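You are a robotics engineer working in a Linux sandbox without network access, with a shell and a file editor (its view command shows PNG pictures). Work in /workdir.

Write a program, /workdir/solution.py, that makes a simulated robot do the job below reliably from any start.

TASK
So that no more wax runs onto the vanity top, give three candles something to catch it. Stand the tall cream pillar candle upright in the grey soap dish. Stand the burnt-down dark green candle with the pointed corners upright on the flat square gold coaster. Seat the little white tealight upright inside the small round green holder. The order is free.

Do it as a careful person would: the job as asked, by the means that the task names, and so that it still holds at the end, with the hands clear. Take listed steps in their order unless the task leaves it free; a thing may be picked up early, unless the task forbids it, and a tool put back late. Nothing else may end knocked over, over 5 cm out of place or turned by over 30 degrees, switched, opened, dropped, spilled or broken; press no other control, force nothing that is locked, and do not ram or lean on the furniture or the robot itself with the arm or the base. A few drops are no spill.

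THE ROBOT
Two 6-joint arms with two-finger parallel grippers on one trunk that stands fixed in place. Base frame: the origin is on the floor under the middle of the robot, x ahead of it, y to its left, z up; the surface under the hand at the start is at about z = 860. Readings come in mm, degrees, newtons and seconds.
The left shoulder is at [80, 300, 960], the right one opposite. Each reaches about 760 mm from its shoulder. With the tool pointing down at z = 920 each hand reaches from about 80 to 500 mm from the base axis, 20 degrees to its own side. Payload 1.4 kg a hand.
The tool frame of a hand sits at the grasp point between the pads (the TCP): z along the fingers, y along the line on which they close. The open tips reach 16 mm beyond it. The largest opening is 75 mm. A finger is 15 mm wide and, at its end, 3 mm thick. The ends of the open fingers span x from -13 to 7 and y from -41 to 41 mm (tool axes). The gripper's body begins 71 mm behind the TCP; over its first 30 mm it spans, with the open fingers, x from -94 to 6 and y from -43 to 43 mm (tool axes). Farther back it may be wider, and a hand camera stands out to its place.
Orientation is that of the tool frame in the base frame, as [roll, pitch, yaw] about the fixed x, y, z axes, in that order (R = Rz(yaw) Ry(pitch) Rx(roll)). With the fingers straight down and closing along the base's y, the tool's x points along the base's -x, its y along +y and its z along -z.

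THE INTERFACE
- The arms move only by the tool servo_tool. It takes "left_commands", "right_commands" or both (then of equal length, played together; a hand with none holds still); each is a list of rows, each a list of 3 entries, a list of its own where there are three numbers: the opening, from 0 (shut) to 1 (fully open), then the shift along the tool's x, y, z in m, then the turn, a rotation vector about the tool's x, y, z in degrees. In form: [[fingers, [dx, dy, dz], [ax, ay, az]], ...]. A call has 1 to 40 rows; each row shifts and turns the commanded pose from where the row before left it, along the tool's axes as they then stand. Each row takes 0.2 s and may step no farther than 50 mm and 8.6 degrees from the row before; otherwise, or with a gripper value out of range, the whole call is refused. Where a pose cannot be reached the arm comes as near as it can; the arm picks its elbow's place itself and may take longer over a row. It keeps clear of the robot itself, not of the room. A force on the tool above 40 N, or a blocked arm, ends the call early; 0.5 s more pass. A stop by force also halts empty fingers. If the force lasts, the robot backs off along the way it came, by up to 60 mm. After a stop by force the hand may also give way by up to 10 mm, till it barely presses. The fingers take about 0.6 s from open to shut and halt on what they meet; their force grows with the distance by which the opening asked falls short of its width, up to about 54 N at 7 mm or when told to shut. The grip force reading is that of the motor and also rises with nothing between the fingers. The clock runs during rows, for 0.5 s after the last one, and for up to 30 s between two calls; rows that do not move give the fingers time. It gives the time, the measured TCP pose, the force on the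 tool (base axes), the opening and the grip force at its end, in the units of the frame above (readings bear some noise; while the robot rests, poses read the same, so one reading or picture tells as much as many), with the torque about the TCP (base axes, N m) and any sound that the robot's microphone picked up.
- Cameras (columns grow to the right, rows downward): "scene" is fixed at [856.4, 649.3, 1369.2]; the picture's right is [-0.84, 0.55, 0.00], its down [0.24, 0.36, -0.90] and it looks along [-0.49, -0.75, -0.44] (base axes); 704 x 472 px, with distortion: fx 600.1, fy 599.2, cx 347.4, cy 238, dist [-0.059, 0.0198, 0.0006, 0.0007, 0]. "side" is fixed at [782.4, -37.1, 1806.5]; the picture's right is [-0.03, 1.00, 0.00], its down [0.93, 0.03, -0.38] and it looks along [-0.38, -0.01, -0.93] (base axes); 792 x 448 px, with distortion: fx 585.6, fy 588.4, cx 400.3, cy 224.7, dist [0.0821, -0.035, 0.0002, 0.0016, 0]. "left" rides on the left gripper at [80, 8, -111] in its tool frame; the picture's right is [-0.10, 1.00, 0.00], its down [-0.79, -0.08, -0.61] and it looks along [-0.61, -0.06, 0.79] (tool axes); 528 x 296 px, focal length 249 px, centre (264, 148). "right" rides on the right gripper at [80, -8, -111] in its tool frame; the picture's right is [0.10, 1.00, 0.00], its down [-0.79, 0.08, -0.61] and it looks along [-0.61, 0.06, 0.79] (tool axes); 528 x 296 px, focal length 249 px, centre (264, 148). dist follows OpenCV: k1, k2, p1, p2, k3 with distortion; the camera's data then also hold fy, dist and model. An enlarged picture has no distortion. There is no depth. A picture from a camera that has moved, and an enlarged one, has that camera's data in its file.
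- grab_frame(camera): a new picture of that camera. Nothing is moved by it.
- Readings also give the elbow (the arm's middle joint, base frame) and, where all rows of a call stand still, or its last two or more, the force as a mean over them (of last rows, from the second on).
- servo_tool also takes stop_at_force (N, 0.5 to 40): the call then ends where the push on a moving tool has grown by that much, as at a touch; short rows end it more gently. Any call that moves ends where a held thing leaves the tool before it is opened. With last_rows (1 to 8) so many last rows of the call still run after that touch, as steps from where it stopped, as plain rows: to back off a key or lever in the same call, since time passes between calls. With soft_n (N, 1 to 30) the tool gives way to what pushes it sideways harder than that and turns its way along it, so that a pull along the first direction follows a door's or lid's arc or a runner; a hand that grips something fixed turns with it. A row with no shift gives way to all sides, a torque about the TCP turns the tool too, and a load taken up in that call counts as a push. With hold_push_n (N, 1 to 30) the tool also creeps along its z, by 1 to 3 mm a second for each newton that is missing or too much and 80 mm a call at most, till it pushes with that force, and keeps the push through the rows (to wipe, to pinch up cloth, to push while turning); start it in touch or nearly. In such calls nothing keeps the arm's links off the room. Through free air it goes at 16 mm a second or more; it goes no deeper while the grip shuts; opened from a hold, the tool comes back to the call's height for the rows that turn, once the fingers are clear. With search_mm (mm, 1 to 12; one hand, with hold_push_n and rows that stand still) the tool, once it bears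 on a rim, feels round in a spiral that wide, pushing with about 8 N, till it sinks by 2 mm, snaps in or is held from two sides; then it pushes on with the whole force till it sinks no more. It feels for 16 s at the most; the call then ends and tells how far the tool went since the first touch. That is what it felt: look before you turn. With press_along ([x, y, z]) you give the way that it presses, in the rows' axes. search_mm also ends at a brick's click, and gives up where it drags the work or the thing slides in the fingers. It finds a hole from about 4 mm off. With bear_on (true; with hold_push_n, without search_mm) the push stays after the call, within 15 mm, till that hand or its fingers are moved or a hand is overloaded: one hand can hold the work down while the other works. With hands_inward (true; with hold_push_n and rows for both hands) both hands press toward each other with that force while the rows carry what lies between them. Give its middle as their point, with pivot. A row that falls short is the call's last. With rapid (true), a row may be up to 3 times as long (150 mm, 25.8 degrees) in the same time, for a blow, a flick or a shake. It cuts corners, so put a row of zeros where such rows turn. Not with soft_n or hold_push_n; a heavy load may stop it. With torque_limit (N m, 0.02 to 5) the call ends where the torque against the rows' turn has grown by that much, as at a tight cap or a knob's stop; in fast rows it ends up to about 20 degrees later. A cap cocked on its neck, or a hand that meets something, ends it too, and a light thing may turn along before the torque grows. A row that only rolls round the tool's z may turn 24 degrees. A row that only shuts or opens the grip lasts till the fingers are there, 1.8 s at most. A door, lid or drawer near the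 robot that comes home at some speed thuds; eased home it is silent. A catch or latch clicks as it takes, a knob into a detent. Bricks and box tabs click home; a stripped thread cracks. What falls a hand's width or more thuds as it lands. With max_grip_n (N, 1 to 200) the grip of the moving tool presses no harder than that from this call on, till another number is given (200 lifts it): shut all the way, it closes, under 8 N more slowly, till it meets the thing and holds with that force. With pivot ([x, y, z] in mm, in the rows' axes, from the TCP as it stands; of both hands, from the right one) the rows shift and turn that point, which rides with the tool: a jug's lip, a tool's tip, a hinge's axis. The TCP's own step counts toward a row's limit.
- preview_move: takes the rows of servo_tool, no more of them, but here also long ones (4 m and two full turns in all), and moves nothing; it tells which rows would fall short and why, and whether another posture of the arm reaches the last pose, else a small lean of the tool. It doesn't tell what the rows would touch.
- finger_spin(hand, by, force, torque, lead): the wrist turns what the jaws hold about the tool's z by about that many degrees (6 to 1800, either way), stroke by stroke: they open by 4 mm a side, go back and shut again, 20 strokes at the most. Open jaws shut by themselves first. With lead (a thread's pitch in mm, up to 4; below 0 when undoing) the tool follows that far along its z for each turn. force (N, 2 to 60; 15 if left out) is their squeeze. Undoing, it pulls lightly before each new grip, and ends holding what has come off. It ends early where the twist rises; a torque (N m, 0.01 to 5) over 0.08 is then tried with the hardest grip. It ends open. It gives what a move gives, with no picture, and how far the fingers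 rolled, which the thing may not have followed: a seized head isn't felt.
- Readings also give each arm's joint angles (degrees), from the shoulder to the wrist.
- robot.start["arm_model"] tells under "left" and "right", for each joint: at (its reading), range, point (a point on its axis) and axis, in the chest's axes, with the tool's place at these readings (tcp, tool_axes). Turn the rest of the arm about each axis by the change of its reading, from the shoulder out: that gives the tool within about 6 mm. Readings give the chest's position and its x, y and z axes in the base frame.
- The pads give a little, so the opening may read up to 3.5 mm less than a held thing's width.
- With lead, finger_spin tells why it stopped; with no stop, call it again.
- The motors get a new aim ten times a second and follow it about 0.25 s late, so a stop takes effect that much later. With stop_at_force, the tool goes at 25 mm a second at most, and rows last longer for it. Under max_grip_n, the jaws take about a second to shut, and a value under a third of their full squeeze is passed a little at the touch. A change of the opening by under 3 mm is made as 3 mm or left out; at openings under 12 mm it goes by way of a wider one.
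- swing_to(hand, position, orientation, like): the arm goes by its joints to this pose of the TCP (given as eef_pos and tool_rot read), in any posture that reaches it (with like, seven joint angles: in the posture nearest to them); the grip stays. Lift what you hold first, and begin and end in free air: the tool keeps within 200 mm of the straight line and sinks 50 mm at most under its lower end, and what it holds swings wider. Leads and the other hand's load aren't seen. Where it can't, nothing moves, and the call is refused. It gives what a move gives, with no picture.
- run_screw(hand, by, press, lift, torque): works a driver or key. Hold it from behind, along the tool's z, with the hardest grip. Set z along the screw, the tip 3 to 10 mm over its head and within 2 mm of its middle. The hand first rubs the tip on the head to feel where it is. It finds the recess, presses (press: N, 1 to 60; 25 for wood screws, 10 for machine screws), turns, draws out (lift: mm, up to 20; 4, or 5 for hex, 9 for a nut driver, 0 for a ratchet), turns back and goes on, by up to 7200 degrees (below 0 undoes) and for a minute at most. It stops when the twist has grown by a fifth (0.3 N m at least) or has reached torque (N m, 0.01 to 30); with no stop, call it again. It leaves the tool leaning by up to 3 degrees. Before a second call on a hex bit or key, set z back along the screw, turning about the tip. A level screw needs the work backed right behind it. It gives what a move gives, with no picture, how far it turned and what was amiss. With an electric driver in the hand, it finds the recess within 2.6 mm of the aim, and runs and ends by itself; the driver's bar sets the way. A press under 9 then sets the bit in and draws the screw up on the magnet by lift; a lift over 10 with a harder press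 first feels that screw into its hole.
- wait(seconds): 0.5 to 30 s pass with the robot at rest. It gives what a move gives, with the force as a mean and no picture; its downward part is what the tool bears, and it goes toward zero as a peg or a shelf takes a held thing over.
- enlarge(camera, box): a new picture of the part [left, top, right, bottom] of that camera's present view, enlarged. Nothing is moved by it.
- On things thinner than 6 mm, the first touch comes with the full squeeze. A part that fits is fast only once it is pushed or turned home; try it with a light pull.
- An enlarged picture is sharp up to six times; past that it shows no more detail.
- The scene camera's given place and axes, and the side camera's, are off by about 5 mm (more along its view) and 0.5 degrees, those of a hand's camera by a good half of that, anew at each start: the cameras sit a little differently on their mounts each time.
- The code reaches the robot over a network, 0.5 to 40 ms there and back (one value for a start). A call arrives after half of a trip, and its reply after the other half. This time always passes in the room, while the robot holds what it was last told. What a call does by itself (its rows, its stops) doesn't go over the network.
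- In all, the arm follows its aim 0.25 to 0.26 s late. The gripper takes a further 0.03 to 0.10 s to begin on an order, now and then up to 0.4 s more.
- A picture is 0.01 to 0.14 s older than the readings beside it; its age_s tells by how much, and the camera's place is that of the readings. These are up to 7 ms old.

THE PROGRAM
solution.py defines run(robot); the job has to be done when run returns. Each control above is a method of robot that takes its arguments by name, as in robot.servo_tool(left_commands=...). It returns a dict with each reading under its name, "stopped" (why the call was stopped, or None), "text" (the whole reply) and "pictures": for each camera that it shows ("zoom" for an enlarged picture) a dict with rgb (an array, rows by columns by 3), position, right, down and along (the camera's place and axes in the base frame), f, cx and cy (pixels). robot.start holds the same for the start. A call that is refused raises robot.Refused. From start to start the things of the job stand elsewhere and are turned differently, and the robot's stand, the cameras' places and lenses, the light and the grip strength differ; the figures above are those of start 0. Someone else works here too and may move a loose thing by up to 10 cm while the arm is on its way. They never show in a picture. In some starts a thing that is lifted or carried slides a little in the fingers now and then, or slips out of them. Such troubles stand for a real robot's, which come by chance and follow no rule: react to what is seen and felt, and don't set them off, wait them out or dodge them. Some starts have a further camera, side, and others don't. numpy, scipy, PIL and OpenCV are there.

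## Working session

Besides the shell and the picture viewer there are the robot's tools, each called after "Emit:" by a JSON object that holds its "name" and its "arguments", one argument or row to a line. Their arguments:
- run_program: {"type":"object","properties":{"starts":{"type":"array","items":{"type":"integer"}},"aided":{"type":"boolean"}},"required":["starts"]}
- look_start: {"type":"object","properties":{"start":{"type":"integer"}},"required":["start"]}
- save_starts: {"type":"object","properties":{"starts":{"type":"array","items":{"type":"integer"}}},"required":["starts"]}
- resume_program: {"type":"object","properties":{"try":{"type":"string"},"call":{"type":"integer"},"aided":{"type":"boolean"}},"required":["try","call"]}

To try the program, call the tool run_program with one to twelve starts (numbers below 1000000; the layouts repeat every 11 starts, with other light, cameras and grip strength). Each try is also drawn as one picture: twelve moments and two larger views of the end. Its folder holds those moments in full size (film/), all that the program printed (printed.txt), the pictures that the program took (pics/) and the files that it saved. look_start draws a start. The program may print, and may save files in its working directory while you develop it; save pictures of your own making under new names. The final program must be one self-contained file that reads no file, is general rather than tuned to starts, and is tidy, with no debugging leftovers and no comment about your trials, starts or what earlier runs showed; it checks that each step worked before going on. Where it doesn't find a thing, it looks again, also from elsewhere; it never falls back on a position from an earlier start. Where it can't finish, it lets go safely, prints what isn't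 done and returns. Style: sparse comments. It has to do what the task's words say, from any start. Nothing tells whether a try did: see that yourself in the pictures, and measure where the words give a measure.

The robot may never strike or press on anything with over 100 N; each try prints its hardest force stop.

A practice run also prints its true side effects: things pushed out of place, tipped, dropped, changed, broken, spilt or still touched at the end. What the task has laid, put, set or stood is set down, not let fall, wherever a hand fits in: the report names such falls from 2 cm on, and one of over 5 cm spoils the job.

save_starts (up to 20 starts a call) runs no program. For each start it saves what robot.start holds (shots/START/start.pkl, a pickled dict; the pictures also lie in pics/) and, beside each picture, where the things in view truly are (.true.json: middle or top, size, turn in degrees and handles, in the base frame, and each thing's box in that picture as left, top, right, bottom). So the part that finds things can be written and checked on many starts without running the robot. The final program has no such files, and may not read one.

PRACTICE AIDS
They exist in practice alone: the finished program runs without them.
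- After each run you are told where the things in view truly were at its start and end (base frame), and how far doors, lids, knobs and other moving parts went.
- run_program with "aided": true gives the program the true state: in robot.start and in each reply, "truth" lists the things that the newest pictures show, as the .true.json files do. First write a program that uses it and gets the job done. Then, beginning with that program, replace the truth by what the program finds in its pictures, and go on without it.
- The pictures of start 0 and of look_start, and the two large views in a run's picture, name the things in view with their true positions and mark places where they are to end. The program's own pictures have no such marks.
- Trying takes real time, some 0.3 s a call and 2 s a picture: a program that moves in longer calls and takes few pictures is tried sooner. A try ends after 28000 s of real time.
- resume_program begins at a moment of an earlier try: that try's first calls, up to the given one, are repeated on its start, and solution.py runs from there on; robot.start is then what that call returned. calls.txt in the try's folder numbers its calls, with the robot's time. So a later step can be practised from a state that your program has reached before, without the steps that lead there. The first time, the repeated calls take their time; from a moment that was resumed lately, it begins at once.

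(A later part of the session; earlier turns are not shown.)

```bash
cd /workdir; wc -l src/*.py; cat src/a_vision.py
```

```text
  458 src/a_vision.py
  631 src/b_robot.py
   86 src/z_dbg.py
 1175 total
"""Stand three candles in their catchers.

Known shapes are fitted to outlines in the pictures. One Kalman filter holds the poses of the
things, the cameras and the hands, so that each look also corrects the arms' readings.
Lengths are in mm, angles in degrees; poses are 4 x 4 matrices.
"""
import itertools
from collections import namedtuple

import cv2
import numpy as np
from scipy.spatial import ConvexHull

TABLE = 860.0
AREA = np.array([[240.0, -450.0], [790.0, 520.0]])
HANDS = ("left", "right")
UP = np.array([0.0, 0.0, 1.0])
norm = np.linalg.norm


# ---------------------------------------------------------------- geometry

def rot(vector):
    return cv2.Rodrigues(np.radians(np.asarray(vector, float)))[0]


def turn_of(R):
    return np.degrees(cv2.Rodrigues(np.ascontiguousarray(R[:3, :3]))[0].ravel())


def frame(R, p):
    T = np.eye(4)
    T[:3, :3], T[:3, 3] = R, p
    return T


def inverse(T):
    return frame(T[:3, :3].T, -T[:3, :3].T @ T[:3, 3])


def apply(T, points):
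    return points @ T[:3, :3].T + T[:3, 3]


def nudge(T, step):
    """Turn a pose about its own origin by step[:3] and shift it by step[3:], in its parent's axes."""
    return frame(rot(step[:3]) @ T[:3, :3], T[:3, 3] + step[3:])


def step_between(A, B):
    return np.r_[turn_of(B[:3, :3] @ A[:3, :3].T), B[:3, 3] - A[:3, 3]]


def shifted(T, shift):
    return frame(T[:3, :3], T[:3, 3] + shift)


def lean_of(T):
    return np.degrees(np.arccos(np.clip(T[2, 2], -1, 1)))


def heading(vector):
    return np.degrees(np.arctan2(vector[1], vector[0]))


def wrap(angle, period=360):
    return (angle + period / 2) % period - period / 2


def tool_pose(reply, hand):
    roll, pitch, yaw = reply[hand + "_tool_rot"]
    return frame(rot([0, 0, yaw]) @ rot([0, pitch, 0]) @ rot([roll, 0, 0]), reply[hand + "_eef_pos"])


def camera_pose(picture):
    u, _, vt = np.linalg.svd(np.array([picture[k] for k in ("right", "down", "along")], float).T)
    return frame(u @ vt, picture["position"])


# ---------------------------------------------------------------- shapes

def ring(a, b, corner, z, n=12):
    """Points round a level rectangle of half sides a and b with rounded corners."""
    arcs = []
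    for k, (sx, sy) in enumerate([(1, 1), (-1, 1), (-1, -1), (1, -1)]):
        t = np.radians(90 * k + np.linspace(0, 90, n + 1))
        arcs.append(np.c_[sx * (a - corner) + corner * np.cos(t),
                          sy * (b - corner) + corner * np.sin(t), np.full(n + 1, z)])
    return np.vstack(arcs)


def circle(radius, z, n=12):
    return ring(radius, radius, radius, z, n)


def box(xs, ys, zs):
    return np.array(list(itertools.product(xs, ys, zs)), float)


def wall(*rings):
    """Convex pieces of the hollow body that lies between these rings."""
    loops = np.stack(rings, 1)
    return [np.vstack(pair) for pair in zip(loops, np.roll(loops, -1, 0)) if norm(pair[0] - pair[1]) > 1]


def horn(sx, sy, tip, height, width):
    def square(low, high, corner, z):
        return ring((high - low) / 2, (high - low) / 2, corner, z, 2) + [(high + low) / 2, (high + low) / 2, 0]
    foot = 27.7 - width
    return np.vstack([square(foot, 27.7, 2, 23.7),
                      square((foot + tip) / 2 - 1.7, tip / 2 + 16.3, 4.5, (23.7 + height) / 2),
                      square(tip - 2.2, tip + 2.2, 2.1, height - 2),
                      square(tip - 0.8, tip + 0.8, 0.7, height)]) * [sx, sy, 1]


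class Shape:
    """Convex parts whose joint outline shows in a picture, and convex solids that hide other things.

    colour gives the log-odds that a pixel is this thing's, as a quadratic in the picture's tones.
    period is the turn after which it looks the same (0: round); slack is the model's error.
    """

    def __init__(self, parts, colour, period=0, slack=0.3, solids=None):
        self.parts, self.colour, self.period, self.slack = parts, colour, period, slack
        self.solids = parts if solids is None else solids
        self.planes = [ConvexHull(s).equations for s in self.solids]
        self.own_planes = [ConvexHull(p).equations for p in parts] if len(parts) > 1 else []
        self.points = np.vstack(self.solids)
        self.radius = norm(self.points[:, :2], axis=1).max()
        self.height = self.points[:, 2].max()
        seen = np.vstack(parts)
        self.middle = (seen.min(0) + seen.max(0)) / 2

    def squeezed(self, axis, share):
        squeeze = np.eye(3) - share * np.outer(axis, axis)
        return Shape([p @ squeeze for p in self.parts], self.colour, self.period, self.slack,
                     [s @ squeeze for s in self.solids])


def fingers(gap):
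    tip = np.vstack([box((-5.7, 6.7), (0, 2.7), (15.7,)), box((-25.4, 6.7), (0, 7.4), (-11.4,))])
    root = np.vstack([tip[4:], box((-80, 6.4), (6, 26), (-55,))])
    parts = [(p + [0, gap / 2, 0]) * [1, side, 1] for side in (1, -1) for p in (tip, root)]
    body = box((-94, 12), (-70, 70), (-55, -101))
    return Shape(parts, (-7.7, -9.5, -0.8, 9.9, -5.5, -0.6, -0.8, -5.2, -0.8, -3.4), solids=parts + [body])


SHAPES = {
    "pillar candle": Shape(
        [np.vstack([circle(33, 0), circle(34, 1.3), circle(34, 114.2), circle(32.7, 115.5)])],
        (-7.3, 0.9, -12.3, 11.4, -0.6, 1.4, 1.7, -5.1, 5.5, -3.6),
        solids=[np.vstack([circle(34, 0, 4), circle(34, 115.5, 4)])]),
    "soap dish": Shape(
        [np.vstack([ring(53, 35, 22.7, 1.7), ring(62.3, 44.8, 25, 23.5)])],
        (-8.4, -9.9, 2.1, 11.5, -4.3, 0.1, 3.7, -8.6, 1.3, -2.7), period=180, slack=0.5,
        solids=wall(ring(53, 35, 22.7, 0, 2), ring(62.3, 44.8, 25, 23.5, 2), ring(59, 41.5, 22, 23.5, 2))),
    "green candle": Shape(
        [np.vstack([ring(29.2, 29.2, 5, 0.5, 3), ring(27.7, 27.7, 2, 23.7, 3)]), horn(1, 1, 18, 46.7, 15),
         horn(-1, 1, 18.5, 53.6, 17), horn(-1, -1, 19.2, 63, 22), horn(1, -1, 20, 39.5, 12.5)],
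        (-5.2, -20.6, 2.1, 11.0, -11.4, 2.4, 10.7, -0.5, -1.2, -4.2), period=360, slack=0.8),
    "coaster": Shape(
        [box((-32, 32), (-32, 32), (2,))],
        (-5.2, 17.2, 0.8, -0.4, 0.0, 1.2, 0.7, -11.0, 3.4, -3.5), period=90,
        solids=[box((-32, 32), (-32, 32), (0, 2))]),
    "tealight": Shape(
        [circle(19, 16)],
        (-10.8, -1.0, -0.3, 10.4, 0.7, 2.4, 1.8, -6.0, 0.6, -2.3),
        solids=[np.vstack([circle(19, 0, 4), circle(19, 16, 4)])]),
    "holder": Shape(
        [np.vstack([circle(28.8, 0), circle(29.9, 26)])],
        (-8.2, -2.8, 13.4, 7.2, -4.7, -2.7, 5.6, -5.4, 0.9, -3.3), slack=0.4,
        solids=wall(circle(29, 0, 3), circle(29.9, 26, 3), circle(22.3, 26, 3), circle(22, 0, 3))),
}


def ray_hits(eye, points, planes, limit):
    """Whether the rays from eye enter a convex solid before limit times their way to the points."""
    start = planes[:, :3] @ eye + planes[:, 3]
    rate = (points - eye) @ planes[:, :3].T
    t = -start / np.where(abs(rate) < 1e-9, 1e-9, rate)
    enter = np.where(rate < 0, t, 0).max(1)
    return enter < np.minimum(np.where(rate >= 0, t, np.inf).min(1), limit)


# ---------------------------------------------------------------- pictures

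def sample(image, pixels):
    grid = (pixels.reshape(-1, pixels.shape[-2], 2) - 0.5).astype(np.float32)
    values = cv2.remap(image, grid, None, cv2.INTER_LINEAR, borderMode=cv2.BORDER_REPLICATE)
    return values.reshape(pixels.shape[:-1] + image.shape[2:])


class View:
    """One picture with its lens. Points are given in the camera's axes."""

    def __init__(self, camera, picture):
        self.camera = camera
        self.focal = np.array([picture["f"], picture.get("fy", picture["f"])], float)
        self.centre = np.array([picture["cx"], picture["cy"]], float)
        self.distortion = picture.get("dist", (0, 0, 0, 0, 0))
        rgb = np.asarray(picture["rgb"], np.float32)
        self.size = np.array(rgb.shape[1::-1])
        self.rgb = cv2.GaussianBlur(rgb, (0, 0), 0.8)
        red, green, blue = np.moveaxis(np.log(self.rgb + 8), 2, 0)
        tones = np.dstack([green, green - red, blue - (red + green) / 2])
        olive = (tones[..., 2] < -0.33) & (abs(tones[..., 1]) < 0.25) & (green < 5.2)
        # Tones are brightness, greenness and blueness against the top's; clipped white has no cast.
        self.tones = tones - (np.median(tones[olive], 0) if olive.mean() > 0.03 else (4.8, -0.02, -0.48))
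        self.tones[self.rgb.min(2) > 240] = 0.7, 0.02, 0.46

    def pixels(self, points):
        x, y = np.moveaxis(np.clip(points[..., :2] / np.maximum(points[..., 2:], 1), -3, 3), -1, 0)
        k1, k2, p1, p2, _ = self.distortion
        r2 = x * x + y * y
        k = 1 + k1 * np.minimum(r2, 1) + k2 * np.minimum(r2, 1) ** 2
        bent = np.stack([x * k + 2 * p1 * x * y + p2 * (r2 + 2 * x * x),
                         y * k + 2 * p2 * x * y + p1 * (r2 + 2 * y * y)], -1)
        return bent * self.focal + self.centre

    def shows(self, pixels, margin=3):
        return ((pixels > margin) & (pixels < self.size - margin)).all(-1)

    def likeness(self, shape):
        terms = itertools.combinations_with_replacement([1, *np.moveaxis(self.tones * (1, 10, 5), 2, 0)], 2)
        odds = sum(weight * a * b for weight, (a, b) in zip(shape.colour, terms))
        return (0.5 + 0.5 * np.tanh(odds / 2)).astype(np.float32)

    def outline(self, shape, pose, count):
        """Points on the shape's outline, in its own axes, and their outward normals in the picture."""
        eye = inverse(pose)[:3, 3]
        points, normals = [], []
        for index, part in enumerate(shape.parts):
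            flat = self.pixels(apply(pose, part))
            order = cv2.convexHull(flat.astype(np.float32), returnPoints=False)[:, 0]
            corners = part[order]
            sides = np.roll(flat[order], -1, 0) - flat[order]
            lengths = norm(sides, axis=1) + 1e-9
            ends = np.cumsum(lengths)
            if index == 0:
                spacing = ends[-1] / count
            along = np.arange(spacing / 2, ends[-1], spacing)
            k = np.searchsorted(ends, along)
            share = 1 - (ends[k] - along) / lengths[k]
            on = corners[k] + share[:, None] * (np.roll(corners, -1, 0)[k] - corners[k])
            out = sides[k, ::-1] * [1, -1] / lengths[k, None]
            beside = on + np.c_[out, np.zeros(len(k))] @ pose[:3, :3] * 0.3
            free = np.ones(len(k), bool)
            for other, planes in enumerate(shape.own_planes):
                if other != index:
                    free &= ~ray_hits(eye, beside, planes, np.inf)
            points.append(on[free])
            normals.append(out[free])
        return np.vstack(points), np.vstack(normals)

    def edges(self, like, pixels, normals, reach, scale):
        """The most likely edge along each normal: its offset in pixels, and how clear it is (0 to 1)."""
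        offsets = np.linspace(-reach, reach, 2 * int(max(12, 1.5 * reach)) + 1)
        n = normals[:, None]
        line = pixels[:, None] + offsets[:, None] * n
        half, side = max(0.7, 0.25 * scale), max(2.0, 0.8 * scale)
        inner, outer = sample(self.rgb, line - half * n), sample(self.rgb, line + half * n)
        jump = norm(inner - outer, axis=-1)
        contrast = jump / ((inner + outer).mean(-1) / 2 + 40)
        fits = (0.1 + sample(like, line - side * n)) * (1.15 - sample(like, line + side * n))
        peak = np.zeros_like(jump, bool)
        peak[:, 1:-1] = (jump[:, 1:-1] > jump[:, :-2]) & (jump[:, 1:-1] >= jump[:, 2:])
        score = peak * np.sqrt(np.minimum(contrast, 0.5)) * fits * np.exp(-0.5 * (offsets / reach) ** 2)
        rows, k = np.arange(len(line)), score.argmax(1).clip(1, len(offsets) - 2)
        a, b, c = jump[rows, k - 1], jump[rows, k], jump[rows, k + 1]
        fine = np.clip((c - a) / (2 * np.maximum(2 * b - a - c, 1e-6)), -0.5, 0.5)
        clear = peak[rows, k] * np.clip(contrast[rows, k] / 0.06 - 0.5, 0, 1) * np.minimum(1, 7 * fits[rows, k])
        return offsets[k] + fine * (offsets[1] - offsets[0]), clear


# ---------------------------------------------------------------- estimation

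Match = namedtuple("Match", "names step points normals targets weights scale quality cover colour")


class Belief:
    """Poses with one joint covariance. A hand's pose is the error of its reading, in the tool's axes."""

    def __init__(self):
        self.pose, self.parent, self.slot, self.reading, self.mount = {}, {}, {}, {}, {}
        self.shapes = dict(SHAPES)
        self.cov = np.zeros((0, 0))

    def put(self, name, pose, spread, parent=None):
        if name not in self.slot:
            self.slot[name] = np.arange(6) + len(self.cov)
            self.cov = np.pad(self.cov, (0, 6))
        self.cov[self.slot[name], :] = self.cov[:, self.slot[name]] = 0
        self.pose[name], self.parent[name] = pose, parent
        self.loosen(name, spread)

    def forget(self, name):
        self.put(name, None, np.zeros(6))
        del self.pose[name]

    def loosen(self, name, spread):
        self.cov[self.slot[name], self.slot[name]] += np.square(spread)

    def read(self, hand, pose):
        step = step_between(self.reading.get(hand, pose), pose)
        self.loosen(hand, np.sqrt(norm(step[:3]) / 30 + norm(step[3:]) / 200) * np.repeat([0.5, 2.0], 3))
        self.reading[hand] = pose

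    def world(self, name, steps=None):
        pose = nudge(self.pose[name], steps[name]) if steps and name in steps else self.pose[name]
        if name in self.reading:
            return self.reading[name] @ pose
        return self.world(self.parent[name], steps) @ pose if self.parent[name] else pose

    def eye(self, camera, steps=None):
        return self.world(camera, steps) @ self.mount.get(camera, np.eye(4))

    def seen_from(self, camera, names, step):
        """The pose of names[0] in the camera's axes, once all the names are nudged by step."""
        steps = dict(zip(names, step.reshape(-1, 6)))
        return inverse(self.eye(camera, steps)) @ self.world(names[0], steps)

    def chain(self, name, camera):
        return list(dict.fromkeys(n for n in (name, self.parent[name], camera) if n))

    def prior(self, names, extra=np.zeros(6)):
        index = np.concatenate([self.slot[n] for n in names])
        return self.cov[np.ix_(index, index)] + np.diag(np.r_[np.square(extra), np.zeros(len(index) - 6)])

    def hidden(self, name, camera, points):
        """Which points, in the camera's axes, lie behind another thing or a hand."""
        eye = self.eye(camera)
        out = np.zeros(len(points), bool)
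        for other, shape in self.shapes.items():
            if other != name and other in self.pose:
                local = inverse(self.world(other)) @ eye
                ends = apply(local, points)
                limit = 1 - 2 / norm(points, axis=1)
                for planes in shape.planes:
                    out |= ray_hits(local[:3, 3], ends, planes, limit)
        return out

    def solve(self, view, match, prior, step, rounds, softness=None):
        """Gauss-Newton steps on matched edges; gives the step, its covariance and the cost."""
        def offsets(s):
            pose = self.seen_from(view.camera, match.names, s)
            return ((view.pixels(apply(pose, match.points)) - match.targets) * match.normals).sum(1)

        slack = self.shapes[match.names[0]].slack * match.scale
        sigma = np.hypot(0.6 * slack, 0.3)
        # The last unknown is the outline's common offset, by which blur and model errors swell it.
        stiffness = np.linalg.inv(np.pad(prior, (0, 1)) + np.diag(np.r_[0 * step, (0.5 * sigma) ** 2]))
        x = np.r_[step, 0]
        for _ in range(rounds):
            now = offsets(x[:-1])
            slope = np.array([(offsets(x[:-1] + e) - now) / 1e-3 for e in np.eye(len(step)) * 1e-3]
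                             + [np.ones(len(now))]).T
            now = now + x[-1]
            weights = match.weights / sigma ** 2 / (1 + (now / (softness or 1.5 * sigma)) ** 2)
            cov = np.linalg.inv(stiffness + slope.T @ (slope * weights[:, None]))
            x = x - cov @ (stiffness @ x + slope.T @ (weights * now))
        cost = x @ stiffness @ x + match.weights @ ((offsets(x[:-1]) + x[-1]) / sigma).clip(-6, 6) ** 2
        return x[:-1], cov[:-1, :-1], cost

    def match(self, name, view, like, start, extra, reach):
        """Draw the shape's outline onto the edges, beginning at the step start."""
        shape, names = self.shapes[name], self.chain(name, view.camera)
        prior = self.prior(names, extra)
        step = np.r_[start, np.zeros(len(prior) - 6)]
        for share in (1, 0.7, 0.5, 0.3, 0.2, 0.15, None):
            pose = self.seen_from(view.camera, names, step)
            if apply(pose, np.vstack(shape.parts))[:, 2].min() < 20:
                return None
            scale = view.focal[0] / apply(pose, shape.middle)[2]
            tolerance = np.hypot(1.3 * shape.slack * scale, 0.6)
            span = max(reach * scale * share, 2 * tolerance) if share else 4 * tolerance
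            points, normals = view.outline(shape, pose, 80)
            total = len(points)
            pixels = view.pixels(apply(pose, points))
            visible = view.shows(pixels) & ~self.hidden(name, view.camera, apply(pose, points))
            if name not in SHAPES:
                visible &= points[:, 2] > -45
            if visible.sum() < 0.25 * total:
                return None
            points, normals, pixels = points[visible], normals[visible], pixels[visible]
            offsets, clear = view.edges(like, pixels, normals, span, scale)
            colour = sample(like, pixels - max(2.5, 2.5 * scale) * normals).mean()
            good = clear * (abs(offsets) < tolerance)
            match = Match(names, step, points, normals, pixels + offsets[:, None] * normals,
                          (clear if share else clear * (abs(offsets) < 2 * tolerance)) * 14 / total,
                          scale, good.mean(), len(points) / total, colour)
            if share:
                step = self.solve(view, match, prior, step, 2, 0.3 * span)[0]
        return match

    def absorb(self, view, match, extra):
        """Update all poses by a match; the thing counts as moved if its old pose can't explain it."""
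        name = match.names[0]
        loose = self.solve(view, match, self.prior(match.names, extra), match.step, 2)
        tight = self.solve(view, match, self.prior(match.names), loose[0], 6, 1e3)
        moved = tight[2] > loose[2] + 25
        if moved:
            self.loosen(name, extra)
        prior = self.prior(match.names)
        step, cov, _ = self.solve(view, match, prior, (loose if moved else tight)[0], 2)
        gain = self.cov[:, np.concatenate([self.slot[n] for n in match.names])] @ np.linalg.inv(prior)
        self.cov = self.cov - gain @ (prior - cov) @ gain.T
        self.cov = (self.cov + self.cov.T) / 2
        change = gain @ step
        for other, pose in self.pose.items():
            self.pose[other] = nudge(pose, change[self.slot[other]])
        return moved

    def covered(self, name, view):
        """A mask of the pixels that the hands and what they hold take up."""
        mask = np.zeros(view.size[::-1], np.float32)
        for other, shape in self.shapes.items():
            if other != name and self.parent.get(other):
                pose = inverse(self.eye(view.camera)) @ self.world(other)
                for solid in shape.solids:
                    if apply(pose, solid)[:, 2].min() > 0:
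                        hull = cv2.convexHull(view.pixels(apply(pose, solid)).astype(np.float32))
                        cv2.fillConvexPoly(mask, hull.astype(np.int32), 1)
        return mask

    def scan(self, name, view, like, area, rotations, height, count):
        """The poses over an area of the top at which the shape's outline best parts its colour from others."""
        shape, to_camera = self.shapes[name], inverse(self.eye(view.camera))
        free = 1 - self.covered(name, view)

        def best_near(centre, R, pitch):
            spots = box(np.arange(-6, 7) * pitch, np.arange(-6, 7) * pitch, (0,)) + centre
            middles = apply(to_camera, spots + R @ shape.middle)
            keep = view.shows(view.pixels(middles), -20) & (middles[:, 2] > shape.radius + 40)
            keep &= ((spots[:, :2] >= area[0]) & (spots[:, :2] <= area[1])).all(1)
            if not keep.any():
                return -1, None
            spots, gap = spots[keep], max(2.0, 0.8 * pitch * view.focal[0] / middles[keep, 2].mean())
            points, normals = view.outline(shape, to_camera @ frame(R, spots.mean(0)), 32)
            pixels = view.pixels(apply(to_camera, spots[:, None] + points @ R.T))
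            inner, outer = pixels - gap * normals, pixels + gap * normals
            weights = view.shows(pixels) * sample(free, inner) * sample(free, outer)
            core = sample(like, 0.6 * pixels + 0.4 * pixels.mean(1, keepdims=True))
            gains = 0.7 * sample(like, inner) + 0.3 * core - sample(like, outer)
            scores = (weights * gains).sum(1) / np.maximum(weights.sum(1), 0.6 * len(points))
            return scores.max(), frame(R, spots[scores.argmax()])

        def distinct(found, most):
            poses = []
            for score, pose in sorted(found, key=lambda f: -f[0]):
                if score > 0.1 and len(poses) < most and all(
                        norm(s[3:]) > 15 or norm(s[:3]) > 40 for s in (step_between(pose, p) for p in poses)):
                    poses.append(pose)
            return poses

        pitch = 3 + shape.radius / 12
        tiles = itertools.product(*(np.arange(a + 6 * pitch, b + 6 * pitch, 13 * pitch) for a, b in area.T))
        rough = distinct([best_near((x, y, height), rotations[0], pitch) for x, y in tiles], count)
        return distinct([best_near(pose[:3, 3], R, 0.45 * pitch) for pose in rough for R in rotations], count)
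```

```bash
cd /workdir; cat src/b_robot.py
```

```text
# Spreads of a pose: turn about x, y, z, then shift along them.
STANDING = np.array([0.15, 0.15, 20, 25, 25, 0.25])
MOVED = np.array([0, 0, 90, 80, 80, 0])
SET_DOWN = np.array([5, 5, 5, 4, 4, 4])
GRIPPED = np.array([0.7, 1.5, 2, 1.5, 0.7, 1.5])
SLID = np.array([3, 10, 3, 10, 1.5, 10])


class Eyes:
    """Takes pictures and keeps the belief up to date with them."""

    def __init__(self, robot):
        self.robot, self.belief, self.lenses = robot, Belief(), {}
        for camera, picture in robot.start["pictures"].items():
            self.lenses[camera] = View(camera, picture)
            if camera in HANDS:
                reading = tool_pose(robot.start, camera)
                self.belief.put(camera, np.eye(4), [3, 3, 3, 6, 6, 6])
                self.belief.put(camera + " fingers", np.eye(4), [0.4, 0.4, 0.4, 2.5, 2, 4], camera)
                self.belief.mount[camera] = inverse(reading) @ camera_pose(picture)
            else:
                self.belief.put(camera, camera_pose(picture), [0.5, 0.5, 0.5, 7, 7, 7])
        self.fixed = [camera for camera in self.lenses if camera not in HANDS]

    def take(self, camera, corners=None):
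        if corners is None:
            picture = self.robot.grab_frame(camera=camera)["pictures"][camera]
        else:
            picture = self.robot.enlarge(camera=camera, box=corners)["pictures"]["zoom"]
        if camera in HANDS:
            self.belief.read(camera, camera_pose(picture) @ inverse(self.belief.mount[camera]))
        return View(camera, picture)

    def in_sight(self, name, camera):
        """The pixels of a thing's expected outline, if enough of it should show."""
        if name not in self.belief.pose:
            return None
        lens, shape = self.lenses[camera], self.belief.shapes[name]
        pose = inverse(self.belief.eye(camera)) @ self.belief.world(name)
        if apply(pose, shape.points)[:, 2].min() < 20:
            return None
        points = apply(pose, lens.outline(shape, pose, 40)[0])
        pixels = lens.pixels(points)
        visible = lens.shows(pixels) & ~self.belief.hidden(name, camera, points)
        return pixels if visible.mean() > 0.3 else None

    def take_of(self, camera, outlines):
        """A picture of these outlines, enlarged as far as is useful."""
        size, pixels = self.lenses[camera].size, np.vstack(outlines)
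        low, high = pixels.min(0).clip(0), np.minimum(pixels.max(0), size)
        share = max(((high - low + 60) / size).max(), 0.25)
        if share > 0.7:
            return self.take(camera)
        corner = np.clip((low + high - share * size) / 2, 0, size * (1 - share))
        return self.take(camera, [int(v) for v in (*corner, *(corner + share * size))])

    def best_match(self, name, view, expected):
        belief, shape = self.belief, self.belief.shapes[name]
        pose, parent, like = belief.pose[name], belief.parent[name], view.likeness(shape)
        extra = SLID if parent else MOVED

        def match_from(start):
            match = belief.match(name, view, like, start, extra, 6)
            # Edges alone will do for a thing where it is expected, as it may lie in shadow.
            if match and not (expected and norm(match.step[3:6]) < 6):
                return match._replace(quality=match.quality * min(1, match.colour / 0.5))
            return match

        def merit(match):
            change = norm(match.step[:3]) / 400 + norm(match.step[3:6]) / 400
            return match.quality * min(1, match.cover + 0.5) - min(change, 0.1)

        best = match_from(np.zeros(6))
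        if best and best.quality > 0.8:
            return best
        if parent:
            down = -belief.world(parent)[2, :3]
            starts = [np.r_[0, 0, 0, down * depth] for depth in (-6, 8, 16, 26)]
        else:
            turns = sorted(np.arange(-shape.period / 2, shape.period / 2, 15), key=abs) or [0]
            poses = belief.scan(name, view, like, pose[:2, 3] + [[-55], [55]],
                                [rot(UP * t) @ pose[:3, :3] for t in turns], pose[2, 3], 2 + shape.period // 120)
            starts = [step_between(pose, other) for other in poses]
        return max(filter(None, [best, *map(match_from, starts)]), key=merit, default=None)

    def locate(self, name, view, expected=True):
        match = self.best_match(name, view, expected)
        if not match or match.quality < (0.55 if expected else 0.65) or match.quality * match.cover < 0.25:
            return False
        self.belief.absorb(view, match, SLID if self.belief.parent[name] else MOVED)
        return True

    def find_fingers(self, hand):
        """Measure how the hand's camera sits relative to its fingers."""
        name, view = hand + " fingers", self.take(hand)
        match = self.belief.match(name, view, view.likeness(self.belief.shapes[name]), np.zeros(6), np.zeros(6), 7)
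        if match and match.quality > 0.5:
            self.belief.absorb(view, match, np.zeros(6))

    def look(self, names, cameras=None):
        """Update these things from the cameras that should see them; gives who saw each."""
        seen = {name: [] for name in names}
        for name in set(names) & set(self.belief.pose):
            self.belief.loosen(name, 0.1 * SLID if self.belief.parent[name] else 0.005 * MOVED)
        for camera in cameras or [*self.fixed, *HANDS]:
            outlines = {name: self.in_sight(name, camera) for name in names}
            outlines = {name: pixels for name, pixels in outlines.items() if pixels is not None}
            if outlines:
                view = self.take_of(camera, list(outlines.values()))
                for name in outlines:
                    if self.locate(name, view):
                        seen[name].append(camera)
        return seen

    def search(self, name, view):
        """Look for a thing all over the top in a whole picture, and confirm it in an enlarged one."""
        belief, shape = self.belief, SHAPES[name]
        like = view.likeness(shape)
        rotations = [rot(UP * t) for t in np.arange(0, shape.period or 1, 15)]
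        candidates = []
        for pose in belief.scan(name, view, like, AREA, rotations, TABLE, 5):
            belief.put(name, pose, STANDING)
            match = belief.match(name, view, like, np.zeros(6), MOVED, 6)
            if match and match.quality > 0.35 and match.colour > 0.3:
                candidates.append((match.quality, nudge(pose, match.step[:6])))
        for _, pose in sorted(candidates, key=lambda c: -c[0])[:2]:
            belief.put(name, pose, STANDING)
            outline = self.in_sight(name, view.camera)
            if outline is not None and self.locate(name, self.take_of(view.camera, [outline]), False):
                return True
        belief.forget(name)
        return False


# ---------------------------------------------------------------- arms

class Trouble(Exception):
    pass


def tool_axes(azimuth, tilt):
    """Fingers closing level, pointing tilt away from straight down toward the azimuth."""
    return rot([0, 0, azimuth]) @ rot([0, -tilt, 0]) @ np.diag([-1.0, 1.0, -1.0])


def drawn_back(pose, back, up):
    ahead = np.cross(pose[:3, 1], UP)
    return shifted(pose, up * UP - back * ahead / norm(ahead))


def between(A, B, share):
    return nudge(A, share * step_between(A, B))


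class Arm:
    """Moves the true grasp point. The joints are soft, so each command also makes up for the last miss."""

    def __init__(self, robot, belief, hand):
        self.robot, self.belief, self.hand = robot, belief, hand
        self.side = 1 if hand == "left" else -1
        self.base = np.array([60.0, 300.0 * self.side, 960.0])
        self.command = self.wanted = tool_pose(robot.start, hand)
        self.opening, self.load = 1.0, None
        self.note(robot.start)

    def note(self, reply):
        self.gap, self.squeeze = reply[self.hand + "_finger_gap"], reply[self.hand + "_finger_force"]
        self.belief.read(self.hand, tool_pose(reply, self.hand))
        self.belief.shapes[self.hand + " fingers"] = fingers(max(self.gap, 0))

    def pose(self):
        return self.belief.world(self.hand + " fingers")

    def reading_at(self, pose):
        return pose @ inverse(self.belief.pose[self.hand] @ self.belief.pose[self.hand + " fingers"])

    def azimuth_to(self, point):
        return heading(point - self.base)

    def reaches(self, pose):
        pose = self.reading_at(pose)
        wrist = apply(pose, np.array([-43.3, 0, -166.4])) - self.base
        out = np.r_[wrist[:2], 0] / norm(wrist[:2])
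        pitch = np.arctan2(pose[:3, 2] @ out, -pose[2, 2])
        ahead, above = norm(wrist[:2]) - 20 - 74 * np.sin(pitch), wrist[2] + 74 * np.cos(pitch)
        span = np.hypot(ahead, above)
        if not 150 < span < 504 or abs(wrap(heading(pose[:3, 1]) - 90 - heading(out))) > 85:
            return False
        forearm = np.arctan2(above, ahead) - np.arccos((252.2 ** 2 + span ** 2 - 264 ** 2) / (2 * 252.2 * span))
        return abs(np.degrees(forearm - pitch) + 76) < 83

    def send(self, rows, **options):
        reply = self.robot.servo_tool(**{self.hand + "_commands": rows}, **options)
        self.note(reply)
        if reply["stopped"]:
            self.command = self.wanted = self.belief.reading[self.hand]
            raise Trouble(f"the {self.hand} arm stopped: {reply['stopped']}")

    def drive(self, command, pace):
        step = step_between(self.command, command)
        count = int(max(norm(step[3:]) / pace, norm(step[:3]) / min(6, pace / 2))) + 1
        axes = [between(self.command, command, k / count)[:3, :3] for k in range(count)]
        rows = [[self.opening, (step[3:] @ R / count / 1000).tolist(), (step[:3] @ R / count).tolist()] for R in axes]
        self.command = command
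        for first in range(0, count, 40):
            self.send(rows[first:first + 40])

    def move(self, pose, pace, gain=0.6):
        wanted = self.reading_at(pose)
        lead = step_between(self.wanted, self.command)
        lead += gain * step_between(self.belief.reading[self.hand], self.wanted)
        self.wanted = wanted
        self.drive(nudge(wanted, lead.clip(-np.array([5, 5, 5, 20, 20, 22]), [5, 5, 5, 20, 20, 45])), pace)

    def swing(self, pose, pace=30):
        """A long move through free air."""
        self.wanted = self.reading_at(pose)
        self.drive(self.wanted, pace)

    def follow(self, pose, pace, leg=40):
        start = self.pose()
        legs = int(norm(step_between(start, pose)[3:]) / leg) + 1
        for k in range(legs):
            self.move(between(start, pose, (k + 1) / legs), pace)

    def bear(self, newtons):
        """Lead the command by as much as this weight will pull the hand down and in."""
        out = (self.pose()[:3, 3] - self.base) * [1, 1, 0]
        sag = newtons * (norm(out) / 550) ** 2 * np.r_[0.7 * np.cross(out, UP) / norm(out), 2.6 * out / norm(out) + 6 * UP]
        self.drive(nudge(self.command, sag), 6)

    def settle(self, pose, level, vertical, tries=6):
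        for _ in range(tries):
            miss = step_between(self.pose(), pose)
            if norm(miss[3:5]) < level and abs(miss[5]) < vertical and norm(miss[:3]) < 1:
                return True
            self.move(pose, 4)
        return False

    def set_gap(self, gap, **options):
        self.opening = gap / 75
        self.send([[self.opening, [0, 0, 0], [0, 0, 0]]] * 3, **options)

    def balls(self, gap):
        """The hand as balls [x, y, z, radius] in the tool's axes."""
        half = gap / 2
        points = np.vstack([box((-6, 7), (-half - 3, half + 3), (16,)),
                            box((-25, 7), (-half - 7, half + 7), (-11,)),
                            box((-50, 7), (-half - 16, half + 16), (-33,)),
                            box((-80, -37, 6), (-half - 26, half + 26), (-55,)),
                            box((-94, -44, 6), (-60, -30, 0, 30, 60), (-71, -101, -150))])
        camera = np.array([[80, 8 * self.side, -111, 18], [45, 4 * self.side, -111, 10]])
        return np.vstack([np.c_[points, np.zeros(len(points))], camera])


# ---------------------------------------------------------------- the job

Job = namedtuple("Job", "candle catcher floor width weight opening force tilts back rise lift play")
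JOBS = [
    Job("pillar candle", "soap dish", floor=9, width=68, weight=3.7, opening=75, force=200, tilts=range(33, 62, 3),
        back=80, rise=15, lift=60, play=(18, 7)),
    Job("green candle", "coaster", floor=2, width=61, weight=0.9, opening=75, force=40, tilts=range(30, 57, 2),
        back=60, rise=55, lift=36, play=(7, 7)),
    Job("tealight", "holder", floor=8, width=38, weight=0.2, opening=58, force=15, tilts=range(15, 52, 3),
        back=25, rise=55, lift=45, play=(4.5, 4.5)),
]


class Worker:
    def __init__(self, robot):
        self.eyes = Eyes(robot)
        self.belief = self.eyes.belief
        self.arms = [Arm(robot, self.belief, hand) for hand in HANDS]

    # ---- room to move

    def clearance(self, arm, pose, gap, skip=()):
        """The least distance from the hand and its load, at this pose, to the things on the top."""
        balls = arm.balls(gap)
        if arm.load:
            points = apply(inverse(arm.pose()) @ self.belief.world(arm.load), SHAPES[arm.load].points)
            balls = np.vstack([balls, np.c_[points, np.zeros(len(points))]])
        points, least = apply(pose, balls[:, :3]), np.inf
        for name, shape in SHAPES.items():
            if name in self.belief.pose and name != arm.load and name not in skip:
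                x, y, z = apply(inverse(self.belief.world(name)), points).T
                apart = np.hypot((np.hypot(x, y) - shape.radius).clip(0), (z - shape.height).clip(0))
                least = min(least, (apart - balls[:, 3]).min())
        return least

    @staticmethod
    def camera_height(pose):
        return apply(pose, np.array([80, 0, -111]))[2] - 15 - TABLE

    def route(self, arm, goal, margin):
        """The lowest way to the goal, over or round what stands between."""
        start = arm.pose()
        across = np.cross(UP, goal[:3, 3] - start[:3, 3])
        across /= norm(across) + 1e-9
        options = itertools.product(range(0, 200, 10), (0, 45, -45, 90, -90) if arm.load else (0,))
        best, most = [goal], -np.inf
        for lift, detour in sorted(options, key=lambda o: o[0] + abs(o[1]) / 4):
            level = min(start[2, 3], goal[2, 3]) + lift
            a, b = (shifted(end, UP * max(0, level - end[2, 3])) for end in (start, goal))
            way = [a, shifted(between(a, b, 0.5), across * detour), b] if detour else [a, b]
            poses = [between(p, q, t) for p, q in zip(way, way[1:]) for t in np.linspace(0, 1, 16)]
            if all(arm.reaches(pose) for pose in poses[1:]):
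                room = min(self.clearance(arm, pose, arm.gap) for pose in poses)
                if room > most:
                    best, most = way + [goal], room
                if room > margin:
                    break
        return [q for p, q in zip([start] + best, best) if norm(step_between(p, q)) > 1]

    def travel(self, arm, goal):
        for pose in self.route(arm, goal, 32):
            arm.swing(pose)

    def park(self, arm, azimuth=30, x=300, y=330, tilt=35):
        self.travel(arm, frame(tool_axes(-arm.side * azimuth, tilt), [x, arm.side * y, 1070]))

    # ---- finding things

    def prepare(self):
        for arm in self.arms:
            arm.swing(shifted(arm.pose(), [-20, 0, 130]))
            self.park(arm)
            self.eyes.find_fingers(arm.hand)

    def search(self, names, cameras):
        for camera in cameras:
            if names:
                view = self.eyes.take(camera)
                names = [name for name in names if not self.eyes.search(name, view)]
        return names

    def find(self, names):
        """Make sure of these things: where they were last, else anywhere, else from other viewpoints."""
        missing = [name for name, cameras in self.eyes.look(names).items() if not cameras]
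        lost = self.search(missing, [*self.eyes.fixed, *HANDS])
        for viewpoint in ((0, 300, 300, 20), (50, 380, 250, 40), (10, 420, 130, 35), (30, 250, 250, 10)):
            for arm in self.arms:
                if lost and all(other.pose()[2, 3] > 1020 for other in self.arms) and not arm.load:
                    self.park(arm, *viewpoint)
                    self.eyes.look([name for name in SHAPES if name not in lost], [arm.hand])
                    lost = self.search(lost, [arm.hand, *self.eyes.fixed])
                    self.park(arm)
        if missing:
            self.eyes.look([name for name in missing if name not in lost])
        return lost

    def require(self, *names):
        for name in self.find(names):
            raise Trouble(f"the {name} is not in sight")

    # ---- planning

    def grasp_pose(self, job, azimuth, tilt, spot):
        R = tool_axes(azimuth, tilt)
        if job.candle == "tealight":
            # The tips can't follow it into the holder, so they take it by its upper half.
            on_axis, lowest = R @ [1, 0, 16], R @ [6.7, 0, 16]
            return frame(R, spot + [-on_axis[0], -on_axis[1], 7 - lowest[2]])
        if job.candle == "green candle":
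            return drawn_back(frame(R, spot), 5, 26)
        return frame(R, spot + UP * 75)

    @staticmethod
    def stand_off(job, pose, share=1.0):
        return drawn_back(pose, share * job.back, share * job.rise)

    def pose_cost(self, arm, job, pose, skew, skip):
        """How awkward a grasp or release at this pose is, with its ways in and out."""
        way = [self.stand_off(job, pose, share) for share in (0, 0.3, 0.6, 1)]
        if self.camera_height(pose) < 7 or not all(arm.reaches(p) for p in way + [drawn_back(pose, 12, job.lift)]):
            return np.inf
        room = min(self.clearance(arm, p, job.opening, skip) for p in way)
        azimuth = heading(pose[:3, 1]) - 90
        return (np.inf if room < 4 else 1.5 * max(0, 25 - room) + 0.8 * abs(skew)
                + 0.15 * abs(wrap(azimuth - arm.azimuth_to(pose[:3, 3]))))

    def best_pose(self, arm, job, tilt, spot, square_to, most_skew):
        """The cheapest grasp of a candle at this spot, as (cost, azimuth)."""
        options = [(np.inf, 0)]
        for azimuth in arm.azimuth_to(spot) + np.arange(-72, 73, 3):
            skew = wrap(azimuth - heading(self.belief.world(square_to)[:3, 0]), 90) * (job.candle == "green candle")
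            if abs(skew) <= most_skew:
                pose = self.grasp_pose(job, azimuth, tilt, spot)
                options.append((self.pose_cost(arm, job, pose, skew, (job.candle, square_to)), azimuth))
        return min(options)

    def seat(self, job):
        return self.belief.world(job.catcher)[:3, 3] + UP * job.floor

    def plan(self, job):
        spot, options = self.belief.world(job.candle)[:3, 3], []
        for arm, tilt in itertools.product(self.arms, job.tilts):
            taking, azimuth = self.best_pose(arm, job, tilt, spot, job.candle, 12)
            if taking < np.inf:
                # A little less tilt should do as well, since the readings are not yet exact.
                putting = [self.best_pose(arm, job, t, self.seat(job), job.catcher, 30)[0] for t in (tilt, tilt - 3)]
                options.append((taking + putting[0] + tilt + 15 * (putting[1] == np.inf), arm, azimuth, tilt))
        cost, *plan = min(options, key=lambda o: o[0], default=[np.inf])
        if cost == np.inf:
            raise Trouble(f"no hand has room and reach for the {job.candle}")
        return plan

    # ---- picking

    def approach(self, job):
        """Bring open fingers round the candle; gives the arm, or None if the candle was moved meanwhile."""
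        arm, azimuth, tilt = self.plan(job)
        planned = self.belief.world(job.candle)

        def grasp():
            return self.grasp_pose(job, azimuth, tilt, self.belief.world(job.candle)[:3, 3])

        def still_there(cameras):
            if not self.eyes.look([job.candle], cameras)[job.candle] and not self.eyes.look([job.candle])[job.candle]:
                return False
            change = step_between(planned, self.belief.world(job.candle))
            return norm(change[3:]) < 20 and (not SHAPES[job.candle].period or abs(wrap(change[2], 90)) < 7)

        self.active = arm
        self.travel(arm, shifted(self.stand_off(job, grasp()), UP * 15))
        self.eyes.look([name for name in SHAPES if name != job.candle], [arm.hand])
        arm.set_gap(job.opening)
        for share in (1, 0.55, 0):
            if not still_there([arm.hand]):
                return None
            goal = self.stand_off(job, grasp(), share)
            arm.follow(goal, 8, 25)
            arm.settle(goal, 1.2, 3 if share else 1.5)
        if not still_there([arm.hand]):
            return None
        arm.settle(grasp(), 1.5, 2)
        return arm

    def grip(self, arm, job):
        arm.set_gap(0, max_grip_n=job.force)
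        if abs(arm.gap + 0.08 * arm.squeeze - job.width) > 7:
            raise Trouble(f"the fingers missed the {job.candle}")
        # The squeeze centres the candle between the pads and squares it to them.
        held = inverse(arm.pose()) @ self.belief.world(job.candle)
        if SHAPES[job.candle].period:
            held = held @ frame(rot(UP * wrap(heading(held[1, :3]), 90)), np.zeros(3))
        held[1, 3] = 0
        self.belief.put(job.candle, self.belief.pose[arm.hand + " fingers"] @ held, GRIPPED, arm.hand)
        self.belief.shapes[job.candle] = SHAPES[job.candle].squeezed(held[1, :3], 0.066 * arm.squeeze / job.width)
        arm.load = job.candle
        self.eyes.look([job.candle], [arm.hand])

    # ---- placing

    def hand_for(self, arm, point, yaw):
        """The hand's pose at which its load stands upright on this point."""
        return frame(rot(UP * yaw), point) @ inverse(self.belief.world(arm.load)) @ arm.pose()

    def release_yaw(self, arm, job):
        now, options = heading(self.belief.world(arm.load)[:3, 0]), []
        for yaw in now + np.arange(-120, 121, 2):
            skew = wrap(yaw - heading(self.belief.world(job.catcher)[:3, 0]), 90) * (job.candle == "green candle")
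            pose = self.hand_for(arm, self.seat(job), yaw)
            options.append((self.pose_cost(arm, job, pose, skew, (job.catcher,)) + 0.03 * abs(yaw - now), yaw))
        cost, yaw = min(options)
        if cost == np.inf:
            raise Trouble(f"the {job.catcher} is out of this grip's reach")
        return yaw

    def check_load(self, arm, job):
        if arm.gap < job.width - 22:
            raise Trouble(f"the {job.candle} slipped out")

    def carry(self, arm, job):
        """Hold the candle over its catcher; gives its yaw there."""
        over = UP * (max(SHAPES[job.catcher].height, 10) - job.floor + 16)
        for _ in range(4):
            self.check_load(arm, job)
            seat, yaw = self.seat(job), self.release_yaw(arm, job)
            way = self.route(arm, self.hand_for(arm, seat + over, yaw), 13)
            for pose in way:
                arm.follow(pose, 12)
                arm.settle(pose, 4, 4)
                self.check_load(arm, job)
            if not self.eyes.look([job.catcher, job.candle])[job.catcher]:
                self.require(job.catcher)
            if norm(self.seat(job) - seat) < 15:
                return yaw
        raise Trouble(f"the {job.catcher} doesn't stay put")

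    def offset(self, job):
        """The candle's foot from its seat, in the catcher's axes."""
        return apply(inverse(self.belief.world(job.catcher)), self.belief.world(job.candle)[:3, 3]) - UP * job.floor

    def line_up(self, arm, job, yaw):
        """Centre the candle just over the catcher's rim; False if the catcher has gone."""
        over = UP * (SHAPES[job.catcher].height - job.floor + 7)
        tolerance = 0.7 if job.candle == "tealight" else 1.3
        for _ in range(5):
            seat = self.seat(job)
            arm.settle(self.hand_for(arm, seat + over, yaw), 0.6 * tolerance, 2.5)
            self.check_load(arm, job)
            if not self.eyes.look([job.catcher, job.candle])[job.catcher] or norm(self.seat(job) - seat) > 12:
                return False
            if norm(self.offset(job)[:2]) < tolerance and lean_of(self.belief.world(job.candle)) < 2:
                break
        return True

    def lower(self, arm, point, yaw):
        """Lower the load to this point, or until it bears on something near it."""
        goal = self.hand_for(arm, point, yaw)
        arm.follow(shifted(goal, UP * 3), 3, 8)
        for _ in range(6):
            before = arm.pose()[2, 3]
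            if before < goal[2, 3] + 0.7:
                break
            arm.move(goal, 2)

    def let_go(self, arm, pose, spread):
        self.belief.put(arm.load, pose, spread)
        self.belief.shapes[arm.load] = SHAPES[arm.load]
        arm.load = None

    def release(self, arm, job):
        for _ in range(3):
            arm.set_gap(job.opening)
            if arm.gap > job.opening - 6:
                break
            # The tips are caught inside a rim.
            arm.set_gap(0)
            arm.follow(shifted(arm.pose(), UP * 4), 2)
        self.let_go(arm, self.belief.world(arm.load), SET_DOWN)
        self.withdraw(arm, job)

    def withdraw(self, arm, job):
        start = arm.pose()
        arm.wanted = self.belief.reading[arm.hand]
        if job.candle != "pillar candle":
            start = shifted(start, UP * 12)
            arm.follow(start, 5)
        arm.follow(self.stand_off(job, start), 10, 30)

    def place(self, arm, job):
        lifted = drawn_back(arm.pose(), 10, 26)
        self.belief.loosen(arm.hand, np.repeat([0.25, 0.6], 3) * job.weight)
        arm.bear(job.weight)
        arm.follow(lifted, 5, 14)
        arm.settle(lifted, 4, 4)
        self.eyes.look([job.catcher, job.candle])
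        for _ in range(4):
            yaw = self.carry(arm, job)
            if self.line_up(arm, job, yaw):
                depth = -2.0
                if job.candle == "tealight":
                    tips = apply(arm.pose(), np.array([6.7, 0, 16]))[2] - self.belief.world(job.candle)[2, 3]
                    depth = max(0, SHAPES[job.catcher].height + 1 - tips - job.floor)
                self.lower(arm, self.seat(job) + UP * depth, yaw)
                self.check_load(arm, job)
                seen = self.eyes.look([job.catcher, job.candle])[job.catcher] or job.catcher == "coaster"
                x, y, z = self.offset(job)
                if seen and abs(x) < job.play[0] - 1.5 and abs(y) < job.play[1] - 1.5 and z < max(depth, 0) + 4:
                    self.release(arm, job)
                    self.belief.pose[job.candle][2, 3] = self.seat(job)[2]
                    return
            arm.follow(shifted(arm.pose(), UP * 20), 5)
            self.require(job.catcher)
        raise Trouble(f"the {job.candle} won't go in")

    # ---- the whole

    def is_done(self, job):
        if job.candle not in self.belief.pose or job.catcher not in self.belief.pose:
            return False
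        x, y, z = self.offset(job)
        return (abs(x) < job.play[0] and abs(y) < job.play[1] and abs(z) < 4
                and lean_of(self.belief.world(job.candle)) < 7)

    def do(self, job):
        for _ in range(4):
            self.require(job.catcher, job.candle)
            arm = self.approach(job)
            if arm:
                self.grip(arm, job)
                self.place(arm, job)
                self.eyes.look([job.catcher, job.candle], [arm.hand])
                return
            self.withdraw(self.active, job)
            self.park(self.active)
        raise Trouble(f"the {job.candle} doesn't stay put")

    def clear(self, job, failed):
        arm = self.active
        if arm is None:
            return
        if arm.load and arm.gap > job.width - 22:
            pose = self.belief.world(arm.load)
            self.lower(arm, np.r_[pose[:2, 3], TABLE - 2], heading(pose[:3, 0]))
            self.release(arm, job)
        elif failed:
            if arm.load:
                pose = self.belief.world(arm.load)
                self.let_go(arm, frame(rot(UP * heading(pose[:3, 0])), np.r_[pose[:2, 3], TABLE]), STANDING)
            arm.set_gap(job.opening)
            self.withdraw(arm, job)
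        arm.set_gap(75)
        self.park(arm)
        self.active = None


def run(robot):
    worker = Worker(robot)
    worker.active = None
    worker.prepare()
    worker.find(list(SHAPES))
    for _ in range(3):
        for job in JOBS:
            if not worker.is_done(job):
                failed = False
                try:
                    worker.do(job)
                except Trouble as trouble:
                    print(trouble)
                    failed = True
                worker.clear(job, failed)
                worker.find([job.catcher, job.candle])
        if all(worker.is_done(job) for job in JOBS):
            break
    for job in JOBS:
        print(("Done" if worker.is_done(job) else "NOT done") + f": the {job.candle} on the {job.catcher}")
```

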